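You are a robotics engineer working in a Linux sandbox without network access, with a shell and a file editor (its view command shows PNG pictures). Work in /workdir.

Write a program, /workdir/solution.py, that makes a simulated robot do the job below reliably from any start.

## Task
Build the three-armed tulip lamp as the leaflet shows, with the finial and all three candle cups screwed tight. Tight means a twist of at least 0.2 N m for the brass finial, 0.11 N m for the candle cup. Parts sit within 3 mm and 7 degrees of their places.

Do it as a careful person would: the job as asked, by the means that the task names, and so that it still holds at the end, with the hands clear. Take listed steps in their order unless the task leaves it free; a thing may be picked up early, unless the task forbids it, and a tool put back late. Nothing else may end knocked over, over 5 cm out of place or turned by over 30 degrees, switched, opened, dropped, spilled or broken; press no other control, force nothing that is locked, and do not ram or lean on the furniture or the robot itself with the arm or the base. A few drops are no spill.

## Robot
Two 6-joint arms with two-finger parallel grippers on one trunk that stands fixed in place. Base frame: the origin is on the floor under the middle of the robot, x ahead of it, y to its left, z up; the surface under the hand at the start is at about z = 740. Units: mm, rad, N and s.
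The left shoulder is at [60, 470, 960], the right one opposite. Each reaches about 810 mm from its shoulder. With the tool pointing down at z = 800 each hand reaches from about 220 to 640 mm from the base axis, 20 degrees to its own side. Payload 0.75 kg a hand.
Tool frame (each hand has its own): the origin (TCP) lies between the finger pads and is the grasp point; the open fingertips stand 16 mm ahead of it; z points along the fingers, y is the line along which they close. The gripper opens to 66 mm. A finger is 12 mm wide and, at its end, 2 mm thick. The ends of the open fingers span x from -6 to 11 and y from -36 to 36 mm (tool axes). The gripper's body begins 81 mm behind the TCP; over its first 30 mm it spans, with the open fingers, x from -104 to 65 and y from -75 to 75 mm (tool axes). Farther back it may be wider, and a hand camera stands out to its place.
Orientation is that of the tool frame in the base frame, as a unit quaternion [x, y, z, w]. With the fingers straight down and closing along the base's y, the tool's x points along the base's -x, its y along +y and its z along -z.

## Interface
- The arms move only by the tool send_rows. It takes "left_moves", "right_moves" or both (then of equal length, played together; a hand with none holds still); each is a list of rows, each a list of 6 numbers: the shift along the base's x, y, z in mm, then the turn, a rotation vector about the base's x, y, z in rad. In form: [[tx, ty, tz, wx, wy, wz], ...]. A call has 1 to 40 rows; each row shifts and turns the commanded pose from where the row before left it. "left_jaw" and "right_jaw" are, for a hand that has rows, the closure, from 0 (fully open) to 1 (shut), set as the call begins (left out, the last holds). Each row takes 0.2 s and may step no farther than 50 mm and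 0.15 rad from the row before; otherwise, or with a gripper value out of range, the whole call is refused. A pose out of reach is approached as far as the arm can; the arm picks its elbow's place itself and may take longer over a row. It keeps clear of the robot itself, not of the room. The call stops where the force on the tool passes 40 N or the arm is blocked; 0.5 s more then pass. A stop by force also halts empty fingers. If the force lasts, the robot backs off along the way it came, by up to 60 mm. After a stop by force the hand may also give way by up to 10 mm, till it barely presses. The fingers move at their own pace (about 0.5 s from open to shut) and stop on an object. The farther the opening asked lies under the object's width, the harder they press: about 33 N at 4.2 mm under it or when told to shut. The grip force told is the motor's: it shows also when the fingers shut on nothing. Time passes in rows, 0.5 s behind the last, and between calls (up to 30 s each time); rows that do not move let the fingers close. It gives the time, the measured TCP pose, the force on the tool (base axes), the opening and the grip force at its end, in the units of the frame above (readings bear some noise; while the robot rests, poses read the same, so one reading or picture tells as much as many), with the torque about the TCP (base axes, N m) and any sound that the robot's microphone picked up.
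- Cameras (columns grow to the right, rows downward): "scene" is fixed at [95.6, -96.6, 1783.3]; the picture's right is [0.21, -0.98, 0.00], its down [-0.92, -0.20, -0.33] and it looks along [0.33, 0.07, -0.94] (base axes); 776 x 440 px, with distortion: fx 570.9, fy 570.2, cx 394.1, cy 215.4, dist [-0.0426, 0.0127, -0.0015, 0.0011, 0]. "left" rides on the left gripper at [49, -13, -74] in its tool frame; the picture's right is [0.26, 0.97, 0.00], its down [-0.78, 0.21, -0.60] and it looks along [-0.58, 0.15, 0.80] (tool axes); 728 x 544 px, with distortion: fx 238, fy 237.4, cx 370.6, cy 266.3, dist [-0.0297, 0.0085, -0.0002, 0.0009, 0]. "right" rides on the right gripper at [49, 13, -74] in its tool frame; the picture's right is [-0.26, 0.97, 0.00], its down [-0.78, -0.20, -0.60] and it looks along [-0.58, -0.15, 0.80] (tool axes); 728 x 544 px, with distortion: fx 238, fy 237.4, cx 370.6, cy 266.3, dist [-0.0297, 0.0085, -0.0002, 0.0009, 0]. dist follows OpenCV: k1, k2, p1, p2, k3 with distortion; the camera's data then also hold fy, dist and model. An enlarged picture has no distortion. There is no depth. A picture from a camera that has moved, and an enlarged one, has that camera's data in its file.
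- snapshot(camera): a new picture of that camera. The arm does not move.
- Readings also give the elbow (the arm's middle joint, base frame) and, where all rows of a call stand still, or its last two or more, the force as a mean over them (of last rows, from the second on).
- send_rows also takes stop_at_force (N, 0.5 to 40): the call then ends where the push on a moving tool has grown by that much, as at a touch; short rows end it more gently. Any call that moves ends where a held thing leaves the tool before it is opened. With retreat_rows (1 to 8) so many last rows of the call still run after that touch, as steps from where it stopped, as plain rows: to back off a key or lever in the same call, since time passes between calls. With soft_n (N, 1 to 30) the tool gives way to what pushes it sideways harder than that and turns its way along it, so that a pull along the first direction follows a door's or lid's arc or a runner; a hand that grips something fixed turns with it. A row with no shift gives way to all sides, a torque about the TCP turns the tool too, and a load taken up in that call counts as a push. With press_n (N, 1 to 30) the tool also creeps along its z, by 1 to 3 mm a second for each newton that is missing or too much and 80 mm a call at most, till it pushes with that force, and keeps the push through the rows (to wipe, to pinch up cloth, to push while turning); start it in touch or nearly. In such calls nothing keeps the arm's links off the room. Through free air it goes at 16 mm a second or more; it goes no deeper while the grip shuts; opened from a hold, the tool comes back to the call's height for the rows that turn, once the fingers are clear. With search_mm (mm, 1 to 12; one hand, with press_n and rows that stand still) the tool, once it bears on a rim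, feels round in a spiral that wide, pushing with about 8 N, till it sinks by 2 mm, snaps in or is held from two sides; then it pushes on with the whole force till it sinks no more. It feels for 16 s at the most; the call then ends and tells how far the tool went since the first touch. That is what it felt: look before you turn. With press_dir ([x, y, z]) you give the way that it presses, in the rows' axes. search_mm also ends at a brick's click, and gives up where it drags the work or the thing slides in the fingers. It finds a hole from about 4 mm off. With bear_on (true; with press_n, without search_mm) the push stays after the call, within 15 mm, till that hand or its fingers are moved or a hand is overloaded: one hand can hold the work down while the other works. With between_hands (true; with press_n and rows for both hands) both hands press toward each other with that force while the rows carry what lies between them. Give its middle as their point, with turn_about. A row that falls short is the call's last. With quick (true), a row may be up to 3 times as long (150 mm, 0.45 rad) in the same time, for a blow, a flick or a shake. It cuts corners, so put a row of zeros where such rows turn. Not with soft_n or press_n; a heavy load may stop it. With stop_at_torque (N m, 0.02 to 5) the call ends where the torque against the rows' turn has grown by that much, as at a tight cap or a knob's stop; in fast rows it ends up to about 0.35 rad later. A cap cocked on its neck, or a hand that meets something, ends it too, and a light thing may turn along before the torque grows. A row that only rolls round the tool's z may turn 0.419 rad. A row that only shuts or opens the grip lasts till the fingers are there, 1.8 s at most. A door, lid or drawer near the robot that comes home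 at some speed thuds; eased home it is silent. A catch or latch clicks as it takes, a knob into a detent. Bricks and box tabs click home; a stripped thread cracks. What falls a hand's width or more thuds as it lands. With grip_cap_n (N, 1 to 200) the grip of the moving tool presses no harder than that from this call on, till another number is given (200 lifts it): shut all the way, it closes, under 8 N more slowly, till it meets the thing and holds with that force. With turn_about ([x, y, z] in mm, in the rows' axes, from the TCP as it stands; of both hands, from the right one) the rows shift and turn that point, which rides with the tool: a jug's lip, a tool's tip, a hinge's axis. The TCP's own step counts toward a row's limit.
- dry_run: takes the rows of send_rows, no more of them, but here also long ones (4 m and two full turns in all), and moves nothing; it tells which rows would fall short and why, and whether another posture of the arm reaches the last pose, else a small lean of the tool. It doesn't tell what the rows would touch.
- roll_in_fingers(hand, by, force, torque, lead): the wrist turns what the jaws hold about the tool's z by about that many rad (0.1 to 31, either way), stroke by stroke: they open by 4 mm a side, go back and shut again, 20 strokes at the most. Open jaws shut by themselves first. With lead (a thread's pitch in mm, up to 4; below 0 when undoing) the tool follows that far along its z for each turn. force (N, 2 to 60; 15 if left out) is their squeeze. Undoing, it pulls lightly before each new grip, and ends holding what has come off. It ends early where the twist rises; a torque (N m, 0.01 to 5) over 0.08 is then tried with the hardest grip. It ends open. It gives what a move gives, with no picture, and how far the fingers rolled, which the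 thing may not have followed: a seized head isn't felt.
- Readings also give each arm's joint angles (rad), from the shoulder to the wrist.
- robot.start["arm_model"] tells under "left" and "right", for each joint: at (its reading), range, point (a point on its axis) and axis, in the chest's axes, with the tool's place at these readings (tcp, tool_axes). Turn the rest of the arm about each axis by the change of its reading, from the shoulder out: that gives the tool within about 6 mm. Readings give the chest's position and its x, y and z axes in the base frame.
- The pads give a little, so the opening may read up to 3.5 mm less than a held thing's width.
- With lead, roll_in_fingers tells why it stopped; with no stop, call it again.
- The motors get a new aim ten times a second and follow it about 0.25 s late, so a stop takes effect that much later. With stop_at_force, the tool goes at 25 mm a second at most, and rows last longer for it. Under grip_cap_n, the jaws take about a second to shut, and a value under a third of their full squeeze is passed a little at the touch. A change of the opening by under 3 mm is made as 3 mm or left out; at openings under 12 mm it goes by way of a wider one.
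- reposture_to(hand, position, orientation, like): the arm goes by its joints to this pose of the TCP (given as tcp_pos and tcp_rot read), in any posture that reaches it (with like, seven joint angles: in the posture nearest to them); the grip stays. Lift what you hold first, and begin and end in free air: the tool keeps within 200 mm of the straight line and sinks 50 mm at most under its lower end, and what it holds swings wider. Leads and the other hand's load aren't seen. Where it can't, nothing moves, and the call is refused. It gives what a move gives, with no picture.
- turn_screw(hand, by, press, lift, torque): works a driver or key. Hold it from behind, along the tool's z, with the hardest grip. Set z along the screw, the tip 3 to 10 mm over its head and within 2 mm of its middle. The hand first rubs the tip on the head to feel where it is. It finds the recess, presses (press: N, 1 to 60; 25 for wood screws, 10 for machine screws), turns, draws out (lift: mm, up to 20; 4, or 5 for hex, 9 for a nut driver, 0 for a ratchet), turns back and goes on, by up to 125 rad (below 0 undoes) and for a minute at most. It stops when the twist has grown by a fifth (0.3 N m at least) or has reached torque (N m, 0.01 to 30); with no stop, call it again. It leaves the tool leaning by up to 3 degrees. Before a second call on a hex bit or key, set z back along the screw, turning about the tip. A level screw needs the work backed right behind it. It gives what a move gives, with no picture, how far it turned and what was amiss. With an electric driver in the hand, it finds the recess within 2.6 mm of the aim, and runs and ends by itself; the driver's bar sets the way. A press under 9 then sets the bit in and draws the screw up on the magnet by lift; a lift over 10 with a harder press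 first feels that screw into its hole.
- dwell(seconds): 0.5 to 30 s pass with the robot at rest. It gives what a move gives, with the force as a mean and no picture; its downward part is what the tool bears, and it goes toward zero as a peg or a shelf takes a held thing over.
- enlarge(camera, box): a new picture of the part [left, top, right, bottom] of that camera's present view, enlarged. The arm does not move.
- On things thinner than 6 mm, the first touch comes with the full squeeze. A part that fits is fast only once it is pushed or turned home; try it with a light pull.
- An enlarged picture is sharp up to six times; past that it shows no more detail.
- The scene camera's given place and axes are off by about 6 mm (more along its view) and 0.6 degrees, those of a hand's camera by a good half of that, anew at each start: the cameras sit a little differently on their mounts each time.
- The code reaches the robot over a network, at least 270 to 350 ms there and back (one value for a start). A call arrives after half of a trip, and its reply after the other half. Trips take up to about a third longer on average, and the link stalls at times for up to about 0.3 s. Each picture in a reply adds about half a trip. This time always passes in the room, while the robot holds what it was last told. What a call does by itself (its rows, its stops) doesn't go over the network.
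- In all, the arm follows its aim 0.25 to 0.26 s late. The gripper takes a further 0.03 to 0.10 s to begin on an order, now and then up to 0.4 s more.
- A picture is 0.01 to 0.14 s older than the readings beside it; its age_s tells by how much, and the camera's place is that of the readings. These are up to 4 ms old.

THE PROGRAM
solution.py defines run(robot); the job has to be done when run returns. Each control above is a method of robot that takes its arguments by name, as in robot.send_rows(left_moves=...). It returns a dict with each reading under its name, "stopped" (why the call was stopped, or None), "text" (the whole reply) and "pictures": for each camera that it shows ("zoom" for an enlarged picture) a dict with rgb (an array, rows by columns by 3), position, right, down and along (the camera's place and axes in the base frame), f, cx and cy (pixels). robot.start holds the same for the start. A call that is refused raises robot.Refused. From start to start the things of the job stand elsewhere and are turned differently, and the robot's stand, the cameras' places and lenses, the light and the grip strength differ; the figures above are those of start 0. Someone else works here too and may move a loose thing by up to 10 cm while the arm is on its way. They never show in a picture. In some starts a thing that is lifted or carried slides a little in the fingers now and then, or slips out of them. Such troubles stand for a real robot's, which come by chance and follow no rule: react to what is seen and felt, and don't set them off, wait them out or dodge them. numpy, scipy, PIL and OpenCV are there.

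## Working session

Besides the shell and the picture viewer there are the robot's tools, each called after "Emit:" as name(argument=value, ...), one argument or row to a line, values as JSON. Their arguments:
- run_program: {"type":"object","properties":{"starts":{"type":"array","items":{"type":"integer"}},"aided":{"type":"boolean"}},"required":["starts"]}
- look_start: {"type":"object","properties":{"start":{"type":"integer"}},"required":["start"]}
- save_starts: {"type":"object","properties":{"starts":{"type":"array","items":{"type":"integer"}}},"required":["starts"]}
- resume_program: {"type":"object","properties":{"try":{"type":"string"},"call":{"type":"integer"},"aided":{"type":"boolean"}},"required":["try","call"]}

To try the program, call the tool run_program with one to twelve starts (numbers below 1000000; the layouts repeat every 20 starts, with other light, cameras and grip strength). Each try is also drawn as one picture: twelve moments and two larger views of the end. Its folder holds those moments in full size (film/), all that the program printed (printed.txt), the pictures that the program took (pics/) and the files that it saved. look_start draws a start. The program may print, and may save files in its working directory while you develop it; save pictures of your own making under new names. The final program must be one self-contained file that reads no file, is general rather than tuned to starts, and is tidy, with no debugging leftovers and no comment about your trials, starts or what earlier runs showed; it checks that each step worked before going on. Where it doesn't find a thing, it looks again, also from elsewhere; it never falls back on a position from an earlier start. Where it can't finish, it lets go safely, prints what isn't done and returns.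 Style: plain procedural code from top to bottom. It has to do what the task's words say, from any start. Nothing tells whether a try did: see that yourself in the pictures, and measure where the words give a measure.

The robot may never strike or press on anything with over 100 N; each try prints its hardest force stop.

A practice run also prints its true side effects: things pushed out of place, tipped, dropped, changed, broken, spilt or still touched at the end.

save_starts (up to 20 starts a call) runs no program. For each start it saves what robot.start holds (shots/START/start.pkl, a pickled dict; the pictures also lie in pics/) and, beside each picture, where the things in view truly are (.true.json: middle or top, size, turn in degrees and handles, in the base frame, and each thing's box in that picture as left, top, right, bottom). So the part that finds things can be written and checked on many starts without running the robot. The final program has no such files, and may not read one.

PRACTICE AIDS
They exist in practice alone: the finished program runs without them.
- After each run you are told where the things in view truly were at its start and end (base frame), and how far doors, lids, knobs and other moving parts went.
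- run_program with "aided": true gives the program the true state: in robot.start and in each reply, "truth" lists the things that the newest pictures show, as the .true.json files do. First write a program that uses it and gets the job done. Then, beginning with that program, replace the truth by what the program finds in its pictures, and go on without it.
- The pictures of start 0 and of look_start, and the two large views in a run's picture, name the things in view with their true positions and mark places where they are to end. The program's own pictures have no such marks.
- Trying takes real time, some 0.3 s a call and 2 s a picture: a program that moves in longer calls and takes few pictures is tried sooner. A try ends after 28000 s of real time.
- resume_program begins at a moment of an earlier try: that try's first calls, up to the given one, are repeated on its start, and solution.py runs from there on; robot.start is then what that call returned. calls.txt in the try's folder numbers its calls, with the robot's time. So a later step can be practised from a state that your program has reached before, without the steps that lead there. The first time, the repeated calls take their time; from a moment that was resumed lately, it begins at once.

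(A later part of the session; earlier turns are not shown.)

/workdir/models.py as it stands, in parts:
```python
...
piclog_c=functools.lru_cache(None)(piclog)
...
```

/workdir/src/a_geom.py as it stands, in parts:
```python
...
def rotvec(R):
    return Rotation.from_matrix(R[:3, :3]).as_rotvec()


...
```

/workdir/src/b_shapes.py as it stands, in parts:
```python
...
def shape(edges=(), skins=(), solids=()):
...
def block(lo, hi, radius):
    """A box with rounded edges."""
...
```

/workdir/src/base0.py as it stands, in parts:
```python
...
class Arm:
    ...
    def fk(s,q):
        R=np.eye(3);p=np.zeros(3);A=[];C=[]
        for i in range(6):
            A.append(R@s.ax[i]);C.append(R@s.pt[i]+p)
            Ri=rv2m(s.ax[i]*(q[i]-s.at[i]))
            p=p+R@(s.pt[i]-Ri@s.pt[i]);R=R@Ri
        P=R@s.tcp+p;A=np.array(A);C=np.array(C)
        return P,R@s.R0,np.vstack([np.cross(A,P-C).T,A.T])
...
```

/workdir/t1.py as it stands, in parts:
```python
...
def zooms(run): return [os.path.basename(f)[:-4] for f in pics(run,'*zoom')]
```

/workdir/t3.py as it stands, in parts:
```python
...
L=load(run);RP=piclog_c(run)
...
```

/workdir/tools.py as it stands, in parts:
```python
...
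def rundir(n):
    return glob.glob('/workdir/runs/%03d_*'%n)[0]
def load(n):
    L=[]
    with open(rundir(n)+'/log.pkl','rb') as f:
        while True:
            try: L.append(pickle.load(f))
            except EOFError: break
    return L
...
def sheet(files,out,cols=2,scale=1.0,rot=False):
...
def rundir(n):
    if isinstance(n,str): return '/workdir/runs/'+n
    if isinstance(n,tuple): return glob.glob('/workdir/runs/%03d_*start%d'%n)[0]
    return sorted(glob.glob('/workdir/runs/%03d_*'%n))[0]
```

```bash
cd /workdir && cat models.py tools.py dev.py t1.py t3.py
```

```text
# parametric development models
from dev import *
G=lib('a_geom','b_shapes','c_fit')
globals().update({k:v for k,v in G.items() if not k.startswith('__')})
def arc(cr,cz,R,a0,a1,n):
    a=np.radians(np.linspace(a0,a1,n));return [(cr+R*np.cos(t),cz+R*np.sin(t)) for t in a]
def m_bead(p):
    half=[(p['bore'],p['ch']),(p['chr'],0),(p['flat'],0),(p['r1'],3),(p['r2'],6),(p['r3'],9),(p['r4'],12)]
    prof=half+[(19,14)]+[(r,28-z) for r,z in half[::-1]]+half[:1]
    return lathe(prof,rings=(0,1,2,12,13,14))
P_bead=dict(bore=4.4,ch=1.7,chr=6.0,flat=11.8,r1=14.5,r2=16.7,r3=18,r4=18.8)
def m_hub(p):
    body=lathe([(p['bore'],0),(p['r'],0),(p['r'],32),(p['bore'],32),(p['bore'],0)],rings=(1,2,3))
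    lo,hi=(p['x0'],-p['w'],0),(p['x1'],p['w'],p['h'])
    box=block(lo,hi,p['rad'])
    slot=shape(rectangle((p['s0'],-p['sw']),(p['s1'],p['sw']),p['h'],0.8)+rectangle(lo,hi,p['h']-0.3,1.2))
    web=hull([(x,y,z) for x in (9,p['x0']) for y in (-5,5) for z in (0,p['h']-0.5)])
    one=joined((box,pose()),(slot,pose()),(web,pose()))
    return joined((body,pose()),*[(one,upright(0,0,0,k*2*np.pi/3)) for k in range(3)])
P_hub=dict(bore=4.5,r=11,x0=14.5,x1=37.5,w=7.2,h=22,rad=0.8,s0=18.5,s1=33.5,sw=3.5)
def m_finial(p):
    return lathe([(0,0),(p['r0'],0),(p['r0'],p['z1']),(p['rn'],p['zn']),(p['rb'],p['z2']),(p['rb'],p['z3']),(p['rt'],48),(0,48)],rings=(1,2,6))
P_finial=dict(r0=8.7,z1=11.5,rn=5.6,zn=15.5,rb=12.2,z2=20,z3=32,rt=2.1)
def m_cup(p):
    H=p['H']
    return lathe([(0,0),(p['r0'],0),(p['r1'],p['z1']),(p['rf'],p['z2']),(p['rf'],p['z3']),(p['ro'],p['z3']),(p['ro'],H-p['c']),(p['rt'],H),(p['ri2'],H),(p['ri'],H-1),(p['ri'],p['z3']),(0,p['z3'])],rings=(1,3,4,5,7,8))
P_cup=dict(H=37,r0=10.2,r1=8,z1=9.5,rf=19,z2=11.5,z3=15,ro=13.6,c=2,rt=12.8,ri2=11.5,ri=10.6)
def m_pan(p):
    return lathe([(p['hole'],0),(p['r0'],0),(27,p['z1']),(27,12),(p['ri'],12),(p['ri'],p['z2']),(p['r3'],p['z3']),(p['hole'],p['z3']),(p['hole'],0)],rings=(1,2,3,4,5,7))
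P_pan=dict(hole=3.5,r0=16,z1=4,ri=24,z2=6.5,r3=15,z3=3)
def m_candle(p):
    return lathe([(0,0),(p['r0'],0),(10,p['z0']),(10,70-p['c']),(p['rt'],70),(0,70)],rings=(3,))
P_candle=dict(r0=8.5,z0=1.5,c=2,rt=8.5)
def piclog(run):
    """picture name -> last arm reading"""
    L=load(run);out={};k=0;last=None
    files=[os.path.basename(f)[:-4] for f in pics(run)]
    js={f:json.load(open(rundir(run)+'/pics/'+f+'.json')) for f in files}
    for n,name,kw,r in L:
        if name=='note': continue
        if 'left_tcp_pos' in r: last=r
        for c,p in r.get('pictures',{}).items():
            for f in files:
                if f not in out and f.endswith(c) and np.allclose(js[f]['position'],p['position']) and abs(js[f]['cx']-p['cx'])<1e-6 and abs(js[f]['f']-p['f'])<1e-6:
                    out[f]=last;break
    return out
def tcp(r,side): return pose(r[side+'_tcp_pos'],Rot.from_quat(r[side+'_tcp_rot']).as_matrix())
def m_foot(p):
    return lathe([(0,0),(68,0),(68,p['h1']),(p['r2'],p['h2']),(p['r3'],p['h2']),(p['r3']-0.5,p['h2']-1),(48,p['h4']),(p['r5'],p['h5']),(p['r6'],p['h6']),(p['r7'],p['h7']),(p['r8'],p['h8']),
      (p['r9'],p['h9']-1.5),(p['r9'],p['h9']),(4,p['h9']),(4,120),(p['rt'],120.5),(p['rt'],130.8),(p['r10'],132),(0,132)],rings=(1,12,17),gap=1.5)
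P_foot=dict(h1=5,r2=66,h2=8,r3=64,h4=13,r5=11,h5=31,r6=7,h6=38,r7=13,h7=45,r8=8,h8=51,r9=13,h9=57,rt=3.7,r10=2.9)
SZ=[0,20,27,35,43,52,62,72,82,91]
def m_shade(p):
    out=[(p['r%d'%z],z) for z in SZ]+[(p['r98'],98)]
    body=lathe([(0,0)]+out+[(0,98)],rings=(1,),gap=1.6)
    body['solids']=[]
    rim=lathe([(p['ri'],p['zr']),(29.5,p['zr']),(29.5,100),(p['ri'],100),(p['ri'],p['zr'])])
    rim=lathe(arc(p['rc'],p['zc'],p['rr'],-90,270,9))
    return joined((body,pose()),(rim,pose()))
P_shade=dict(r0=16.5,r20=16.5,r27=20,r35=24.5,r43=27,r52=27,r62=26,r72=25,r82=25,r91=26.5,r98=28.5,ri=27.5,zr=98,rc=28.5,zc=99,rr=1.0)
def spline(pts,gap=1.2):
    from scipy.interpolate import CubicSpline
    pts=np.array(pts,float);t=np.r_[0,np.cumsum(np.linalg.norm(np.diff(pts,axis=0),axis=1))]
    return CubicSpline(t,pts)(np.linspace(0,t[-1],int(t[-1]/gap)))
def m_arm(p):
    # origin: middle of the head's underside; x toward the stud
    ten=block((-p['tl'],-p['tw'],-p['th']),(p['tl'],p['tw'],0),p['tr'])
    head=block((-p['hl'],-p['hw'],0),(p['hl'],p['hw'],p['hh']),p['hr'])
    L=p['L']
    path=[(p['x0'],p['hh']-1)]+[(p['x%d'%i],p['z%d'%i]) for i in range(1,11)]+[(L,p['ze'])]
    tb=tube(spline(path),p['r'])
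    z=p['zc']
    col=lathe([(0,z-p['c2']),(p['r2'],z-p['c2']),(9,z-p['c1']),(9,z),(p['rs'],z),(p['rs'],z+p['hs']-0.8),(p['rs']-0.8,z+p['hs']),(0,z+p['hs'])],rings=(2,3,6))
    return joined((ten,pose()),(head,pose()),(tb,pose()),(col,pose((L,0,0))))
P_arm=dict(tl=7,tw=3,th=18,tr=1.2,hl=10,hw=6,hh=10,hr=1.8,L=71,x0=0,x1=3,z1=17,x2=10,z2=23,x3=19,z3=24,x4=28,z4=19,x5=33,z5=9,x6=36,z6=-3,x7=42,z7=-12,x8=53,z8=-15,x9=64,z9=-12,x10=70,z10=-3,ze=12,r=4,zc=20,c1=3,c2=6,r2=4.5,rs=2.8,hs=13)
def m_foot(p):
    body=lathe([(0,0),(68,0),(68,p['h1']),(66,p['h2']),(48,p['h4']),(p['r5'],p['h5']),(p['r6'],p['h6']),(p['r7'],p['h7']),(p['r8'],p['h8']),
      (p['r9'],p['h9']-1.5),(p['r9'],p['h9']),(4,p['h9']),(4,p['ht']),(p['rt'],p['ht']+.5),(p['rt'],130),(p['r10'],130.5),(p['r10'],132),(0,132)],rings=(1,10,16),gap=1.5)
    lip=shape([ring(p['l0'],p['lz'],2),ring(p['l1'],p['lz'],2)])
    return joined((body,pose()),(lip,pose()))
P_foot=dict(h1=5,h2=7,h4=13,r5=13,h5=28,r6=9,h6=37,r7=15,h7=44.6,r8=9,h8=51.5,r9=14.3,h9=58,rt=3.7,r10=3.2,ht=118,l0=64.5,l1=66.6,lz=8.5)
def m_shade(p):
    out=[(p['r%d'%z],z) for z in SZ]+[(p['r98'],98)]
    body=lathe(out+[(r-2,z) for r,z in out[::-1]]+out[:1],gap=1.6)
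    skin=lathe([(0,0)]+out,rings=(1,),gap=1.6);skin['solids']=body['solids']
    rim=lathe(arc(p['rc'],p['zc'],p['rr'],-90,270,9))
    belly=shape([ring(p['b0r'],p['b0z'],1.6),ring(p['b1r'],p['b1z'],1.6)])
    return joined((skin,pose()),(rim,pose()),(belly,pose()))
P_shade=dict(r0=16.8,r20=17,r27=19.6,r35=24.4,r43=27.4,r52=27.4,r62=25.6,r72=24.8,r82=25,r91=26.7,r98=28.5,rc=28.6,zc=99.1,rr=0.9,b0r=27.8,b0z=44,b1r=27.7,b1z=50)
P_hub=dict(bore=4.3,r=11,x0=13.8,x1=34.75,w=6.8,h=20,rad=0.5,s0=16.9,s1=31.8,sw=3.36)
P_bead.update({'bore': 4.31, 'ch': 1.53, 'chr': 5.73, 'flat': 11.63, 'r1': 14.13, 'r2': 16.85, 'r3': 18.31, 'r4': 18.92})
P_finial.update(r0=9,z1=13,rn=6,zn=17,rb=12.2,z2=22.3,z3=33.5,rt=2.05)
P_cup.update(H=38,r0=11,r1=8.5,z1=9,z2=13,z3=16,ro=14,c=2,rt=13,ri2=11.9,ri=10.7)
P_pan.update(hole=3.4,r0=16,z1=4,ri=24,z2=5.6,r3=13,z3=3)

MAT=dict(m_bead='turquoise',m_pan='copper',m_candle='wax',m_shade='glass',m_fingers='black')
def items_of(make,P,s=None):
    m=make(P,s['width']) if make.__name__=='m_fingers' else make(P)
    return m if isinstance(m,list) else [(m,MAT.get(make.__name__,'brass'),pose())]
def pts(v,items,T,oth):
    d=drawn(v,items,T,oth)
    if not d: return None
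    X,N,outer=(np.concatenate([x[i] for x in d]) for i in(1,2,3))
    return X,project(v,carry(T,X)),unit((N@T[:3,:3].T)[:,:2]),outer,d
def cands(v,d,T,reach):
    return [np.concatenate(x) for x in zip(*[edges_across(v,m,project(v,carry(T,X)),unit((N@T[:3,:3].T)[:,:2]),o,reach) for m,X,N,o in d])]
def fitdims(make,P,free,shots,iters=5,prior=2.0,spread=(30,30,30,.2,.2,.2),verbose=True,s0=4):
    P=dict(P);P0=dict(P)
    from scipy.spatial import cKDTree
    for it in range(iters):
        sigma=max(1.0,s0*0.65**it);cache={}
        A=np.eye(len(free))/prior**2;b=np.array([(P0[k]-P[k]) for k in free])/prior**2;sh=[]
        for s in shots:
            key=s.get('width')
            if key not in cache: cache[key]=items_of(make,P,s),[items_of(make,{**P,k:P[k]+0.05},s) for k in free]
            m,ms=cache[key]
            v=s['view'];oth=s.get('others',())
            r=refine(v,m,s['pose'],oth,s['pose'],spread,blur=(sigma*1.5,sigma,sigma));s['pose']=T=r['pose'];sh.append(r['share'])
            X,uv,ac,outer,d=pts(v,m,T,oth);C=carry(T,X)
            g=(np.c_[ac,-(ac*C[:,:2]).sum(1)/C[:,2]]*v['f']/C[:,2:])@T[:3,:3];J=np.c_[g,np.cross(X,g)]
            D=[]
            for m2 in ms:
                X2,uv2,ac2,_,_=pts(v,m2,T,oth)
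                dd,j=cKDTree(np.c_[X2,abs(ac2)*2]).query(np.c_[X,abs(ac)*2])
                e=((uv2[j]-uv)*unit(ac+ac2[j]*np.sign((ac*ac2[j]).sum(1))[:,None])).sum(1)/0.05
                D.append(np.where((dd<1.0)&(abs(e)<2.0*v['f']/C[:,2]),e,0))
            D=np.array(D).T
            o,st=cands(v,d,T,int(2.5*sigma+1));w=st*np.exp(-0.5*(o/sigma)**2);tot=w.sum(1)
            wt=tot/(tot+0.2)/(2*sigma)**2;aim=(w*o).sum(1)/np.maximum(tot,1e-9)
            Hpp=(J.T*wt)@J+np.diag(1/np.square(spread));Hpd=(J.T*wt)@D
            K=np.linalg.solve(Hpp,Hpd)
            A+=(D.T*wt)@D-Hpd.T@K;b+=(D.T*wt)@aim-K.T@((J.T*wt)@aim)
        d=np.linalg.solve(A,b)
        for k,x in zip(free,d): P[k]+=float(np.clip(x,-1.5,1.5))
    if verbose:
        sd=np.sqrt(np.diag(np.linalg.inv(A)))
        print(', '.join('%s=%.2f(%.2f)'%(k,P[k],e) for k,e in zip(free,sd)));print('share',np.round(sh,2))
    return {k:round(v,2) for k,v in P.items()}
def picture(v,items,T,oth=(),size=380,S=2,crop=True):
    im=cv2.resize(np.clip(v['image'][...,::-1],0,255).astype(np.uint8),None,fx=S,fy=S,interpolation=cv2.INTER_CUBIC)
    r=pts(v,items,T,oth)
    if r:
        X,uv,ac,outer,d=r;o,s=cands(v,d,T,3);good=(s*np.exp(-0.5*(o/1.2)**2)).max(1)
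        for p,g,ou in zip(uv,good,outer):
            cv2.circle(im,tuple(int(x) for x in np.rint(((p+0.5)*S-0.5)*16)),20,((255,0,0) if ou else (255,0,255)) if g>0.2 else (0,0,255),-1,cv2.LINE_AA,4)
        if crop:
            lo=np.maximum(uv.min(0)-20,0).astype(int)*S;hi=(uv.max(0)+20).astype(int)*S;im=im[lo[1]:hi[1],lo[0]:hi[0]]
    k=size/max(im.shape[:2]);return cv2.resize(im,None,fx=k,fy=k,interpolation=cv2.INTER_AREA if k<1 else cv2.INTER_CUBIC)
_gains={}
def getview(run,name,side=None):
    p=loadpic(run,name)
    if side is None:
        side=name.split('_')[1]
        if side=='zoom':
            r=piclog_c(run)[name];side=min(('left','right'),key=lambda s:abs(np.linalg.norm(np.array(r[s+'_tcp_pos'])-p['position'])-89.6))
    if (run,side) not in _gains: _gains[run,side]=colour_balance(loadpic(run,'000_'+side)['rgb'])
    v=view_of(p,_gains[run,side]);v['side']=side;return v
import functools
piclog_c=functools.lru_cache(None)(piclog)
def start_shot(run,name,items,Ws,reach=100,spread=(15,15,15,.08,.08,.08),others=()):
    v=getview(run,name);best=None
    for W in (Ws if isinstance(Ws,list) else [Ws]):
        T=inv(v['told'])@W
        for T1 in slide(v,items,T,others,reach,2):
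            r=refine(v,items,T1,others,T1,spread,blur=(12,8,6,4,3,2,1.5))
            if best is None or r['share']>best['share']: best=r
    return dict(view=v,pose=best['pose'],others=others,name=name)
def m_fingers(p,w):
    out=[]
    for sg in(1,-1):
        tip=[(p['xa'],p['y0'],16),(p['xb'],p['y0'],16),(p['xb'],p['y0']+p['t'],16),(p['xa'],p['y0']+p['t'],16)]
        top=[(p['xa2'],p['yi'],-25),(p['xb2'],p['yi'],-25),(p['xb3'],p['yo'],-25),(p['xa3'],p['yo'],-25)]
        tip,top=[np.array([(x,sg*(y+w/2),z) for x,y,z in q]) for q in(tip,top)]
        s=hull(np.r_[tip,top])
        s['edges']=np.vstack([line(tip[i],top[i]) for i in range(4)]+[line(tip[i],tip[i-1],0.6) for i in range(4)])
        out.append((s,'black',pose()))
    return out
P_fingers=dict(xa=-6,xb=6,y0=0,t=2,xa2=-15.5,xb2=15.5,yi=3,xb3=15.5,xa3=-15.5,yo=14)
P_fingers=dict(xa=-1.4,xb=8.85,y0=-0.1,t=0.9,xa2=-15.5,xb2=17,yi=3.67,xb3=17.06,xa3=-15.5,yo=18.5)
def m_fingers(p,w):
    out=[]
    for sg in(1,-1):
        tip=[(p['xa'],p['y0'],16),(p['xb'],p['y0'],16),(p['xb'],p['y0']+p['t'],16),(p['xa'],p['y0']+p['t'],16)]
        top=[(p['xa2'],p['yi'],-25),(p['xb2'],p['yi'],-25),(p['xb3'],p['yo'],-25),(p['xa3'],p['yo'],-25)]
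        base=[(x,y,z) for x,z in((-23,-52),(26,-52),(-16,-72),(20,-72)) for y in(6,28)]
        tip,top,base=[np.array([(x,sg*(y+w/2),z) for x,y,z in q]) for q in(tip,top,base)]
        s=hull(np.r_[tip,top])
        s['edges']=np.vstack([line(tip[0],top[0]),line(tip[2],top[2]),line(tip[0],tip[1],0.5)])
        s['solids']+=hull(np.r_[top,base])['solids']
        out.append((s,'black',pose()))
    return out
P_foot.update(h1=4,h2=7,h4=12.6,r5=15,h5=25.5,r6=9.2,h6=36,r7=15,h7=45.5,r8=9,h8=53.7,r9=14,h9=60,rt=3.88,r10=3.05,ht=119,l0=65.0,l1=66.3,lz=7.2)
P_hub.update(bore=4.4,x0=13.7,x1=34.4,w=6.75,h=19.9,rad=0.45,s0=16.7,s1=31.4,sw=3.3)
import pickle,glob,numpy as np,cv2,json,os
from scipy.spatial.transform import Rotation as Rot
np.set_printoptions(suppress=True,linewidth=220,precision=3)
def rundir(n):
    return glob.glob('/workdir/runs/%03d_*'%n)[0]
def load(n):
    L=[]
    with open(rundir(n)+'/log.pkl','rb') as f:
        while True:
            try: L.append(pickle.load(f))
            except EOFError: break
    return L
def fk(m,q):
    R=np.eye(3);p=np.zeros(3)
    for i in range(7):
        a=np.array(m['axis'][i]);
        if not a.any(): continue
        a=a/np.linalg.norm(a)
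        Ri=Rot.from_rotvec(a*(q[i]-m['at'][i])).as_matrix(); c=np.array(m['point'][i])
        p=p+R@(c-Ri@c); R=R@Ri
    return R@np.array(m['tcp'])+p+[0,0,960], R@np.array(m['tool_axes']).T
J6=[0,1,3,4,5,6]
class Kin:
    def __init__(s,m):
        s.at=np.array(m['at'])[J6]; s.pt=np.array(m['point'])[J6]+[0,0,960]; a=np.array(m['axis'])[J6]; s.ax=a/np.linalg.norm(a,axis=1)[:,None]
        s.tcp=np.array(m['tcp'])+[0,0,960]; s.R0=Rot.from_matrix(np.array(m['tool_axes']).T).as_matrix()
    def fk(s,q):
        R=np.eye(3);p=np.zeros(3);A=[];C=[]
        for i in range(6):
            A.append(R@s.ax[i]);C.append(R@s.pt[i]+p)
            Ri=cv2.Rodrigues(s.ax[i]*(q[i]-s.at[i]))[0]
            p=p+R@(s.pt[i]-Ri@s.pt[i]);R=R@Ri
        P=R@s.tcp+p;A=np.array(A);C=np.array(C)
        return P,R@s.R0,np.vstack([np.cross(A,P-C).T,A.T])
    def ik(s,P,R,q):
        q=np.array(q,float)
        for it in range(30):
            p,r,J=s.fk(q)
            e=np.r_[P-p,Rot.from_matrix(R@r.T).as_rotvec()]
            dq=np.linalg.solve(J,e); q+=dq*min(1,0.3/max(1e-9,abs(dq).max()))
            if abs(dq).max()<1e-7: break
        return q
def plot(series,fn,w=1300,h=150):
    """series: list of panels; each panel a list of (x,y) or y arrays"""
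    cols=[(200,0,0),(0,0,220),(0,150,0),(0,140,200),(160,0,160),(90,90,90)]
    out=[]
    for pn in series:
        im=np.full((h,w,3),255,np.uint8)
        pn=[(np.arange(len(s)),np.asarray(s,float)) if not isinstance(s,tuple) else (np.asarray(s[0],float),np.asarray(s[1],float)) for s in pn]
        xs=np.concatenate([s[0] for s in pn]);ys=np.concatenate([s[1] for s in pn])
        x0,x1,y0,y1=np.nanmin(xs),np.nanmax(xs),np.nanmin(ys),np.nanmax(ys)+1e-9
        X=lambda x:(60+(x-x0)/(x1-x0+1e-9)*(w-70)).astype(int);Y=lambda y:(h-12-(y-y0)/(y1-y0)*(h-24)).astype(int)
        for v in np.linspace(y0,y1,5):
            yy=int(Y(np.array(v)));cv2.line(im,(60,yy),(w,yy),(220,220,220));cv2.putText(im,'%.3g'%v,(0,yy+4),0,0.4,(0,0,0))
        for v in np.linspace(x0,x1,11):
            xx=int(X(np.array(v)));cv2.line(im,(xx,0),(xx,h),(220,220,220));cv2.putText(im,'%.4g'%v,(xx-10,h-1),0,0.35,(0,0,0))
        for s,c in zip(pn,cols):
            ok=np.isfinite(s[1]);pts=np.c_[X(s[0][ok]),Y(s[1][ok])].astype(np.int32)
            cv2.polylines(im,[pts],False,c,1)
            for p in pts: cv2.circle(im,tuple(map(int,p)),1,c,-1)
        out.append(im)
    cv2.imwrite(fn,np.vstack(out))
def sheet(files,out,cols=2,scale=1.0,rot=False):
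    ims=[cv2.imread(f) if isinstance(f,str) else f for f in files]
    if rot: ims=[np.ascontiguousarray(i[::-1,::-1]) for i in ims]
    if scale!=1: ims=[cv2.resize(i,None,fx=scale,fy=scale,interpolation=cv2.INTER_AREA if scale<1 else cv2.INTER_CUBIC) for i in ims]
    h=max(i.shape[0] for i in ims);w=max(i.shape[1] for i in ims)
    rows=(len(ims)+cols-1)//cols
    S=np.zeros((rows*h,cols*w,3),np.uint8)
    for k,(i,f) in enumerate(zip(ims,files)):
        i=i.copy()
        if isinstance(f,str): cv2.putText(i,os.path.basename(f)[:-4],(3,14),0,0.5,(0,255,255),1)
        S[k//cols*h:k//cols*h+i.shape[0],k%cols*w:k%cols*w+i.shape[1]]=i
    cv2.imwrite(out,S)
def pics(n,pat='*'): return sorted(glob.glob(rundir(n)+'/pics/'+pat+'.png'))
def rundir(n):
    if isinstance(n,str): return '/workdir/runs/'+n
    if isinstance(n,tuple): return glob.glob('/workdir/runs/%03d_*start%d'%n)[0]
    return sorted(glob.glob('/workdir/runs/%03d_*'%n))[0]
from tools import *
import sys
def lib(*names):
    g={}
    exec(''.join(open('/workdir/src/'+n+'.py').read() for n in names),g)
    return g
def loadpic(run,name):
    b=rundir(run)+'/pics/'+name
    p=json.load(open(b+'.json'));p['rgb']=cv2.imread(b+'.png')[...,::-1].copy()
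    for k in ('position','right','down','along'): p[k]=np.array(p[k])
    return p
def overlay(G,view,items,others=(),S=1,col=(0,0,255),im=None):
    if im is None:
        im=np.clip(view['image'][...,::-1],0,255).astype(np.uint8)
        im=cv2.resize(im,None,fx=S,fy=S,interpolation=cv2.INTER_CUBIC) if S!=1 else im.copy()
    for m,T in items:
        X,uv,a=G['drawn'](view,m,T,others)
        if not len(X): continue
        o,s=G['edges_across'](view,uv,a,3)
        good=(s*np.exp(-0.5*(o/1.2)**2)).max(1)
        for p,g in zip(uv,good):
            cv2.circle(im,tuple(int(v) for v in np.rint(((p+0.5)*S-0.5)*16)),14 if S==1 else 20,(255,0,0) if g>0.35 else col,-1,cv2.LINE_AA,4)
    return im
def crop_to(G,view,m,T,im,S=1,pad=20,size=None):
    X,uv,a=G['drawn'](view,m,T,())
    lo=np.maximum(uv.min(0)-pad,0).astype(int)*S;hi=(uv.max(0)+pad).astype(int)*S
    c=im[lo[1]:hi[1],lo[0]:hi[0]]
    if size:
        k=size/max(c.shape[:2]);c=cv2.resize(c,None,fx=k,fy=k,interpolation=cv2.INTER_AREA if k<1 else cv2.INTER_CUBIC)
    return c
from models import *
R8=piclog_c(8)
flip=pose((0,0,0),np.diag([-1.,1,-1]))
def held(name,side,dz,yaw=0): return tcp(R8[name],side)@flip@upright(0,0,-dz,yaw)
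allims=[]
def job(make,P,free,shots,iters=7,show=None,**kw):
    P=fitdims(make,P,free,shots,iters,**kw)
    for s in (shots if show is None else [shots[i] for i in show]): allims.append(picture(s['view'],items_of(make,P,s),s['pose'],s.get('others',())))
    return P
def zooms(run): return [os.path.basename(f)[:-4] for f in pics(run,'*zoom')]
from t1 import *
import pickle,time,sys
st=int(sys.argv[1]);run=(9,st)
L=load(run);RP=piclog_c(run)
ms={k:f(P) for k,f,P in[('foot',m_foot,P_foot),('hub',m_hub,P_hub),('bead',m_bead,P_bead),('finial',m_finial,P_finial)]}
rim=lathe(arc(28.6,99.1,0.9,-90,270,9))
def scene(hy): return [(ms['foot'],'brass',upright(390,-103,740)),(ms['hub'],'brass',upright(286,-383,740,np.radians(-64+hy))),(ms['bead'],'turquoise',upright(220,-253,740)),(ms['finial'],'brass',upright(266,-463,740))]+[(rim,'brass',upright(x,y,740)) for x,y in((609,-256),(484,-261),(496,-455))]
names=[os.path.basename(f)[:-4] for f in pics(run,'*_right')][1:61]
v=getview(run,names[0]);F=m_fingers(P_fingers,66);T=inv(v['told'])@tcp(RP[names[0]],'right')
tool=T
for n in names[:6]: tool=refine(getview(run,n),F,tool,(),T,(3,3,3,.007,.007,.007),blur=(16,10,6,4,2,1.3,1))['pose'];print(difference(inv(T),inv(tool)))
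fing=[(m,a,tool) for m,a,_ in F]
out=[];ims=[]
def fit(v,items,W0):
    O=pose(v['told'][:3,3]);it=[(m,a,inv(O)@W) for m,a,W in items];T=W0@O;best=None
    for T1 in slide(v,it,T,fing,35,1)+[T]:
        r=refine(v,it,T1,fing,T,(12,12,12,.06,.06,.06),blur=(8,5,3,2,1.3,0.9,0.9))
        if best is None or r['share']>best['share']: best=r
    return best,it,O
v=getview(run,names[2]);sc=[fit(v,scene(h),inv(v['told']))[0]['share'] for h in(90,-90)];print(sc)
items=scene((90,-90)[int(np.argmax(sc))])
t=time.time()
for n in names:
    v=getview(run,n);r,it,O=fit(v,items,inv(v['told']))
    C=O@inv(r['pose']);out.append(dict(name=n,true=C,told=v['told'],share=r['share'],count=r['count'],info=r['information'],T=r['pose']))
    if len(ims)<6: ims.append(picture(v,it,r['pose'],fing,size=600,crop=False))
print(time.time()-t,np.round([o['share'] for o in out],2))
pickle.dump((out,tool),open('v/cal%d.pkl'%st,'wb'));sheet(ims,'v/a%d.png'%st,3,1,True)
```

View /workdir/v/a0.png

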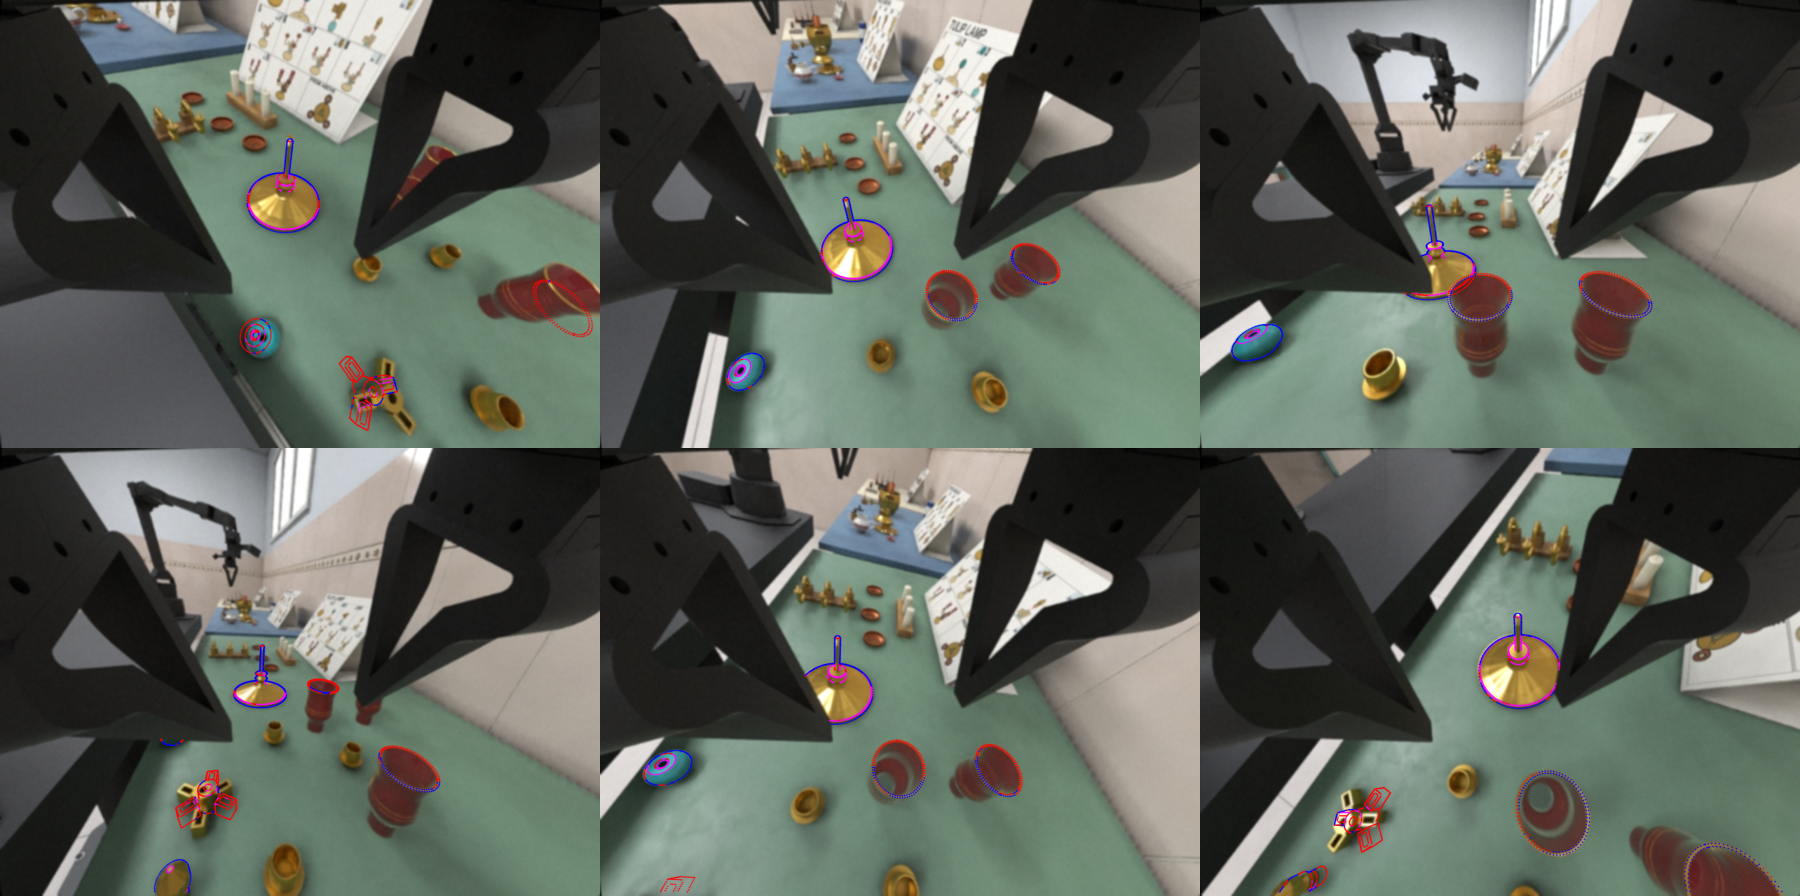

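```bash
cd /workdir && cat src/exp6.py; cat v/o20.txt
```

```text
def run(robot):
    robot=_Log(robot)
    L=Arm(robot,'left');A=Arm(robot,'right')
    d=np.radians;rng=np.random.default_rng(1)
    L.move([330,330,1000],down(0))
    def repos(A,P,R):
        r=robot.reposture_to(hand=A.side,position=[float(v) for v in P],orientation=[float(v) for v in Rot.from_matrix(R).as_quat()])
        A.read(r);A.Pc=np.array(P,float);A.Rc=R;A.qc=A.ik(A.Pc,R,A.q)
        robot.note('cmd',side=A.side,qc=A.qc.copy(),q=A.q.copy(),kind='repos')
    def jmove(A,qc,n=None,hold=0,kind='step'):
        P,R,_=A.fk(qc)
        if n is None: n=int(max(1,np.ceil(np.linalg.norm(P-A.Pc)/25),np.ceil(abs(qc-A.qc).max()/0.07)))
        poses=[A.fk(A.qc+(qc-A.qc)*i/n)[:2] for i in range(1,n+1)]
        poses+=[poses[-1]]*hold
        while poses:
            A.send(poses[:40]);poses=poses[40:]
        A.qc=qc.copy()
        robot.note('cmd',side=A.side,qc=qc.copy(),q=A.q.copy(),kind=kind)
    # small steps
    repos(A,[300,-40,960],down(d(40)))
    q0=A.qc.copy()
    for k in range(70):
        amp=rng.choice([0.5,1,1.5,2.5])*DEAD
        jmove(A,q0+0.6*(A.qc-q0)+rng.uniform(-1,1,6)*amp*1.5,n=1,hold=int(rng.choice([0,0,1])))
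        if k%7==6: jmove(A,A.qc,n=3,kind='hold')
    # postures
    T=np.array([330,-280,750.])
    for k in range(60):
        while True:
            a=rng.uniform(-0.1,1.15);r=rng.uniform(260,560)
            P=np.array([60+r*np.cos(a),-470+r*np.sin(a),rng.uniform(915,1010)])
            X=np.array([390,-103,780.]) if rng.random()<0.6 else T
            v=X-P;yaw=np.arctan2(v[1],v[0])+rng.uniform(-0.6,0.6)
            if np.linalg.norm(v[:2])<70: yaw=rng.uniform(-1.7,2.6)
            R=rv2m([0,0,yaw])@rv2m([rng.uniform(-.25,.25),0,0])@down(0,rng.choice([0,0,0.3,-0.15,0.5]))
            C=P+R@A.cam;ax=R@[-0.58,-0.15,0.8]
            q=A.ik(P,R,np.r_[a,0.3,1.5,0,1.3,a-yaw])
            ok=np.linalg.norm(A.fk(q)[0]-P)<0.5 and q[2]>0.75 and abs(q[5])<2.7 and abs(q[3])<0.9 and q[4]>0.5 and q[4]<2.05
            if ok and P[0]>250 and (X-C)@ax/np.linalg.norm(X-C)>0.9 and np.linalg.norm(X-C)<380:
                low=min(A.fk(A.qc+(q-A.qc)*t)[0][2] for t in np.linspace(0,1,12))
                if low>908: break
        pre=q+rng.choice([-1,1],6)*(2*DEAD+0.012)
        if A.fk(pre)[0][2]<900: pre[1]=q[1]-0.045
        jmove(A,pre,kind='far');jmove(A,q,n=2,hold=1,kind='pose')
        A.snap()
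    repos(A,[330,-230,980],down(0))
    A.e=np.zeros(6)
    view(A,[390,-103,806],d(50),d(45),230,d(8),1.9)
    view(A,[390,-103,790],d(50),d(30),190,d(25),1.9)
    p=A.snap();u=proj(p,[390,-103,860]);A.zoom(u[0],u[1],5)
    view(A,[496,-455,790],d(0),d(45),190,d(12),2.2)
    view(A,[496,-455,800],d(0),d(0),150,d(58),2)
    A.move([A.P[0],A.P[1],960],A.R);A.move([330,-330,1000],down(0))
    view(L,[260,165,782],d(0),d(30),130,d(35),2)
    view(L,[370,165,782],d(-10),d(25),130,d(35),2)
    L.move([L.P[0],L.P[1],960],L.R);L.goto([400,330,900],down(0))
    for w in (66,50,35,20,8):
        L.jaw(w);L.snap();L.zoom(370,266,2)
[ 0.084  1.324 -0.032  0.001 -0.     0.   ]
[ 0.054  1.357 -0.071  0.001  0.     0.   ]
[ 0.163  1.342 -0.056  0.001 -0.001 -0.   ]
[ 0.115  1.384 -0.152  0.001 -0.001  0.   ]
[ 0.082  1.327 -0.     0.001 -0.    -0.   ]
[ 0.076  1.316 -0.009  0.001 -0.     0.   ]
[np.float64(0.5691460203618233), np.float64(0.5691457083039675)]
28.872036933898926 [0.62 0.57 0.57 0.5  0.54 0.59 0.48 0.64 0.58 0.54 0.56 0.46 0.55 0.55 0.57 0.71 0.61 0.67 0.63 0.74 0.43 0.48 0.65 0.54 0.57 0.63 0.56 0.52 0.55 0.52 0.63 0.61 0.48 0.53 0.58 0.52 0.55 0.63 0.55 0.67 0.6  0.46 0.45
 0.57 0.64 0.54 0.47 0.6  0.58 0.56 0.55 0.59 0.46 0.53 0.48 0.55 0.59 0.51 0.41 0.54]
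```

```bash
cd /workdir && sed -i 's/^items=scene((90,-90).*/items=scene(-90)/' t3.py && (python3 t3.py 0 | tail -2 & python3 t3.py 20 | tail -2; wait)
cat > t6.py <<'E'
from t1 import *
import pickle,sys
from scipy.optimize import least_squares
for st in (0,20):
    run=(9,st);out,tool=pickle.load(open('v/cal%d.pkl'%st,'rb'));L=load(run);RP=piclog_c(run)
    K=Kin(L[0][3]['arm_model']['right'])
    notes=[e[3] for e in L if e[1]=='note' and e[3].get('kind') in('far','pose')]
    far,ps=notes[0::2],notes[1::2]
    E=[];Js=[];Q=[];W=[];S=[];Rs=[]
    for o,f,p in zip(out,far,ps):
        q=p['q'];P,R,J=K.fk(q)
        T=o['true']@tool
        E.append(np.r_[T[:3,3]-P,rotvec(T[:3,:3]@R.T)]);Js.append(J);Q.append(q);S.append(np.sign(p['q']-f['q']));Rs.append(R)
    E,Js,Q,S,Rs=map(np.array,(E,Js,Q,S,Rs))
    print(st,'mean',E.mean(0)*[1,1,1,1e3,1e3,1e3],'std',E.std(0)*[1,1,1,1e3,1e3,1e3])
    pickle.dump((E,Js,Q,S,Rs,out,tool,K),open('v/reg%d.pkl'%st,'wb'))
    def lever(q,J,R):
        # gravity torque proxy about each joint
        return J[2]
    def regress(cols,label):
        A=np.array([np.hstack([c(i) for c in cols]) for i in range(len(E))])
        w=np.array([1,1,1,250,250,250.]);ww=np.ones(len(E))
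        for it in range(8):
            M=(A*w[None,:,None]*ww[:,None,None]).reshape(-1,A.shape[2]);b=(E*w*ww[:,None]).ravel()
            x=np.linalg.lstsq(np.vstack([M,1e-3*np.eye(M.shape[1])]),np.r_[b,np.zeros(M.shape[1])],rcond=None)[0]
            r=E-A@x;n=np.linalg.norm(r*w,axis=1);ww=1/np.sqrt(1+(n/(1.5*np.median(n)))**4)
        print(label,'res',1.48*np.median(abs(r),0)*[1,1,1,1e3,1e3,1e3]);print('   ',x)
        return r
    off=lambda i:Js[i]*1e-3
    back=lambda i:Js[i]*S[i]*1e-3
    toolf=lambda i:np.block([[Rs[i],np.zeros((3,3))],[np.zeros((3,3)),Rs[i]*1e-3]])[:,:5]
    sag=lambda i:(Js[i]*Js[i][2]/500*1e-3)[:,1:5]
    def base(i):
        P=K.fk(Q[i])[0]-[60,-470,960];M=np.zeros((6,5));M[:3,:3]=np.eye(3)
        for k in range(2): M[:3,3+k]=np.cross(np.eye(3)[k],P)*1e-3;M[3+k,3+k]=1e-3
        return M
    gain=lambda i:Js[i]*(Q[i]-Q.mean(0))*1e-3
    regress([off],'off');regress([off,sag],'off+sag');regress([off,sag,back],'off+sag+back');regress([off,sag,back,toolf],'+tool');regress([off,sag,back,gain],'+gain');regress([off,sag,back,base],'+base');regress([off,sag,back,toolf,base,gain],'all')
E
python3 t6.py
```

```text
27.738750457763672 [0.37 0.57 0.57 0.39 0.51 0.43 0.3  0.54 0.35 0.51 0.52 0.46 0.55 0.46 0.57 0.71 0.61 0.67 0.52 0.71 0.43 0.48 0.42 0.54 0.45 0.47 0.49 0.39 0.47 0.52 0.52 0.61 0.41 0.53 0.46 0.34 0.55 0.55 0.5  0.67 0.59 0.38 0.3
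 0.49 0.63 0.51 0.41 0.63 0.37 0.48 0.51 0.48 0.42 0.53 0.27 0.42 0.41 0.45 0.4  0.35]
28.03297209739685 [0.36 0.54 0.56 0.36 0.51 0.42 0.29 0.49 0.35 0.45 0.53 0.43 0.53 0.45 0.54 0.69 0.58 0.63 0.5  0.66 0.41 0.45 0.4  0.51 0.35 0.45 0.48 0.35 0.42 0.46 0.48 0.59 0.38 0.53 0.45 0.33 0.52 0.51 0.46 0.65 0.59 0.34 0.27
 0.46 0.58 0.5  0.34 0.62 0.35 0.41 0.47 0.45 0.41 0.52 0.27 0.4  0.35 0.41 0.38 0.34]
0 mean [ -0.474   7.021   1.287  18.701 -42.5   -57.259] std [ 4.47   4.65   4.982 22.216 19.918 23.545]
off res [ 2.487  4.34   2.901  5.021 10.168  4.045]
    [ 18.01  -21.8    29.46   -7.33  -60.228  86.492]
off+sag res [2.192 4.155 1.434 8.249 7.271 3.694]
    [ 17.981 -47.766  56.241  -7.113 -59.57   86.823 -29.781  45.767 -26.907 -36.962]
off+sag+back res [1.978 4.371 1.223 8.692 7.307 3.912]
    [ 18.176 -47.469  59.374  -6.865 -59.632  86.952 -29.229  51.039 -33.611 -39.44    0.646   0.901   0.518  -1.277   0.083   0.043]
+tool res [2.356 3.298 1.339 8.672 7.044 3.942]
    [ 19.3   -37.767  52.833  -7.595 -64.487  88.239 -24.388  42.235 -18.133 -16.299   0.793   0.782   0.321  -0.413   0.625   0.401   0.957   2.331  -1.912  -1.767  -1.05 ]
+gain res [2.266 3.068 1.077 8.758 5.229 5.036]
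    [  18.939  -38.459   52.4     -6.514  -60.618   87.039  -17.531   36.992 -174.198    2.498    0.672    0.896    0.456   -1.17     0.37     1.297   17.262    1.494   -5.725   48.063  -14.271    1.813]
+base res [1.083 1.264 1.135 4.273 4.062 3.557]
    [  0.844  16.364  -5.481  -9.374 -57.051  71.101   1.504  -2.188 -15.268   6.154   0.367   0.893   0.39   -0.204   0.575  -0.373 -12.266   1.855   2.123   4.829  -7.088]
all res [0.956 1.083 0.912 5.092 4.819 3.448]
    [  2.736   6.563   5.154  -8.202 -57.858  72.415  -5.335  10.244 -49.219  -4.887   0.396   0.856   0.515   0.232   0.545   0.132  -0.194   0.5    -0.605  -2.948  -0.826 -10.865   1.539   0.993   3.129  -7.611   3.181
  -2.901  -0.106  13.125   1.634  -0.044]
20 mean [ -0.829   7.122   0.82   17.18  -44.604 -59.633] std [ 4.37   4.412  4.572 20.788 19.966 21.615]
off res [2.519 4.041 2.752 3.918 7.682 3.521]
    [ 18.999 -21.807  29.836  -8.549 -61.337  89.054]
off+sag res [1.896 4.063 1.392 6.796 6.735 3.393]
    [ 19.06  -47.789  58.819  -8.447 -60.627  89.479 -30.144  49.835 -27.565 -49.03 ]
off+sag+back res [1.838 4.074 1.238 7.166 6.367 2.944]
    [ 19.209 -47.496  60.558  -8.207 -60.729  89.608 -29.695  52.697 -32.943 -50.589   0.483   0.555   0.351  -1.27   -0.173   0.553]
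+tool res [1.956 2.307 1.189 6.443 6.837 3.518]
    [ 19.327 -37.916  52.807  -7.685 -63.566  89.615 -25.615  44.645 -21.624 -26.359   0.696   0.495   0.08   -0.515   0.431   0.789   0.836   2.504  -1.578   0.766   1.221]
+gain res [1.833 2.647 1.138 6.951 5.821 5.169]
    [ 19.672 -42.414  58.895  -7.957 -62.032  89.499 -22.379  46.886 -89.02  -18.701   0.718   0.536   0.266  -1.402  -0.115   1.875  17.233  -1.904  -7.092  19.82  -13.419   1.849]
+base res [0.832 0.859 0.778 3.868 4.339 2.31 ]
    [  0.729   8.712  -1.182  -9.404 -57.655  72.142  -1.632   4.276  -7.284  -5.84    0.437   0.59    0.226  -0.072   0.14    0.031 -12.34    1.815   1.442   1.753  -4.188]
all res [0.767 0.77  0.751 3.475 4.352 2.89 ]
    [  2.985   3.059   6.246  -9.041 -56.801  74.121  -6.367  11.332 -39.901 -17.168   0.433   0.568   0.271  -0.073   0.248   0.514  -0.216   0.529   0.251   0.071   1.176 -10.634   1.649   1.078   3.194  -5.991   4.337
   0.383   0.679   8.909   2.305   0.155]
```

```bash
cd /workdir && sed -i 's/^items=scene(-90)/items=scene(90)/' t3.py && (python3 t3.py 0 | tail -2 & python3 t3.py 20 | tail -2; wait) >/dev/null
cat >> t6.py <<'E'
    shift=lambda i:np.eye(6)[:,:3]
    regress([off,shift],'off+shift');regress([off,shift,back],'off+shift+back');regress([off,shift,back,sag],'off+shift+back+sag')
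E
python3 t6.py | grep -A2 -E "mean|shift|base|all" | grep -v "^--"
```

```text
0 mean [ -0.953   7.289  -0.268  22.87  -45.043 -59.709] std [ 3.039  3.693  2.759 22.283 17.677 19.488]
off res [3.242 4.499 2.581 4.887 6.744 6.885]
    [ 19.553 -18.915  26.959  -7.529 -61.999  86.166]
+base res [1.018 1.063 0.944 4.203 4.756 3.666]
    [  0.997  19.26   -3.649  -9.074 -57.481  70.926   1.573   2.86  -11.93   -6.149   0.036   0.757   0.332  -0.116   0.534  -0.609 -12.502   1.518   1.985   5.628  -9.043]
all res [1.071 1.008 0.76  4.225 4.281 2.836]
    [  1.931  23.945  -6.641  -8.132 -58.777  71.536   9.367  -5.913 -51.178  -8.55   -0.018   0.802   0.426   0.104   0.471  -0.048  -0.392   0.345   0.606  -2.616  -0.701 -11.799   1.177   2.57    4.467  -9.557   2.868
   4.718   0.709  12.95    2.233  -0.364]
off+shift res [1.145 1.162 1.189 4.524 5.755 3.677]
    [  0.545   7.225  -5.099  -8.835 -56.849  70.416 -12.342   1.733   1.821]
off+shift+back res [1.054 1.108 0.991 4.449 5.42  3.507]
    [  0.409   6.988  -5.348  -8.889 -56.439  70.241 -12.4     1.77    1.672   0.073   0.728   0.276   0.361   0.644  -0.457]
off+shift+back+sag res [1.086 1.129 0.928 4.546 5.697 3.558]
    [  0.477   8.093  -2.073  -8.917 -56.378  70.34  -12.453   1.712   1.707   0.07    0.79    0.316   0.396   0.666  -0.436   1.042   6.264   1.835  -7.301]
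20 mean [ -1.045   7.353  -1.051  22.473 -47.611 -60.773] std [ 3.122  3.564  2.852 22.347 16.69  14.213]
off res [3.267 3.891 2.6   3.405 5.425 8.169]
    [ 20.184 -18.621  28.737  -8.589 -64.907  86.779]
+base res [0.972 1.065 0.792 4.004 4.233 2.861]
    [  0.603  17.413  -5.074  -9.028 -57.896  71.398   2.497   1.007  -8.082  -7.74    0.143   0.511   0.356  -0.12    0.309  -0.208 -12.783   1.432   1.633   3.276  -7.168]
all res [0.938 0.856 0.752 3.753 4.134 2.79 ]
    [  1.894  19.824  -4.576  -8.798 -58.315  72.614   5.092  -2.357 -47.578  -9.718   0.1     0.49    0.388  -0.075   0.323   0.174  -0.277   0.364   0.881  -0.138   0.977 -11.825   1.242   2.353   4.78   -9.142   2.931
   2.208  -0.332  10.989   0.121  -0.215]
off+shift res [1.11  1.091 1.25  4.354 4.617 2.755]
    [  0.686   7.433  -5.517  -9.999 -57.56   71.775 -12.711   1.577   1.455]
off+shift+back res [1.074 1.022 1.067 4.601 4.563 2.785]
    [  0.592   7.346  -5.494 -10.024 -57.461  71.693 -12.75    1.616   1.436   0.164   0.404   0.339   0.272   0.404  -0.054]
off+shift+back+sag res [1.083 0.986 1.108 4.741 4.461 2.78 ]
    [  0.616   8.382  -2.498 -10.056 -57.303  71.761 -12.816   1.568   1.463   0.153   0.433   0.384   0.316   0.418  -0.027   0.917   5.903   2.3    -9.849]
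```

```bash
cd /workdir && python3 - <<'E'
from t1 import *
print(zooms((9,20)),zooms(8),zooms(5))
fs=[rundir(8)+'/pics/%s_zoom.png'%n for n in('329','331','319','322','326')]+[rundir(5)+'/pics/%s_zoom.png'%n for n in('067','093')]+[rundir((9,20))+'/pics/%s_zoom.png'%n for n in('370','378')]
sheet([f for f in fs if os.path.exists(f)],'v/a.png',3,0.8,True)
E
```

```text
['333_zoom', '341_zoom', '343_zoom', '351_zoom', '360_zoom', '370_zoom', '378_zoom', '387_zoom', '390_zoom', '393_zoom', '396_zoom', '399_zoom'] ['013_zoom', '017_zoom', '022_zoom', '026_zoom', '030_zoom', '056_zoom', '059_zoom', '065_zoom', '068_zoom', '071_zoom', '077_zoom', '101_zoom', '105_zoom', '110_zoom', '114_zoom', '117_zoom', '141_zoom', '144_zoom', '149_zoom', '152_zoom', '156_zoom', '178_zoom', '181_zoom', '186_zoom', '189_zoom', '193_zoom', '215_zoom', '218_zoom', '222_zoom', '226_zoom', '247_zoom', '251_zoom', '255_zoom', '258_zoom', '262_zoom', '283_zoom', '286_zoom', '291_zoom', '294_zoom', '297_zoom', '319_zoom', '322_zoom', '326_zoom', '329_zoom', '331_zoom', '336_zoom'] ['009_zoom', '019_zoom', '028_zoom', '038_zoom', '048_zoom', '058_zoom', '067_zoom', '076_zoom', '086_zoom', '093_zoom']
```

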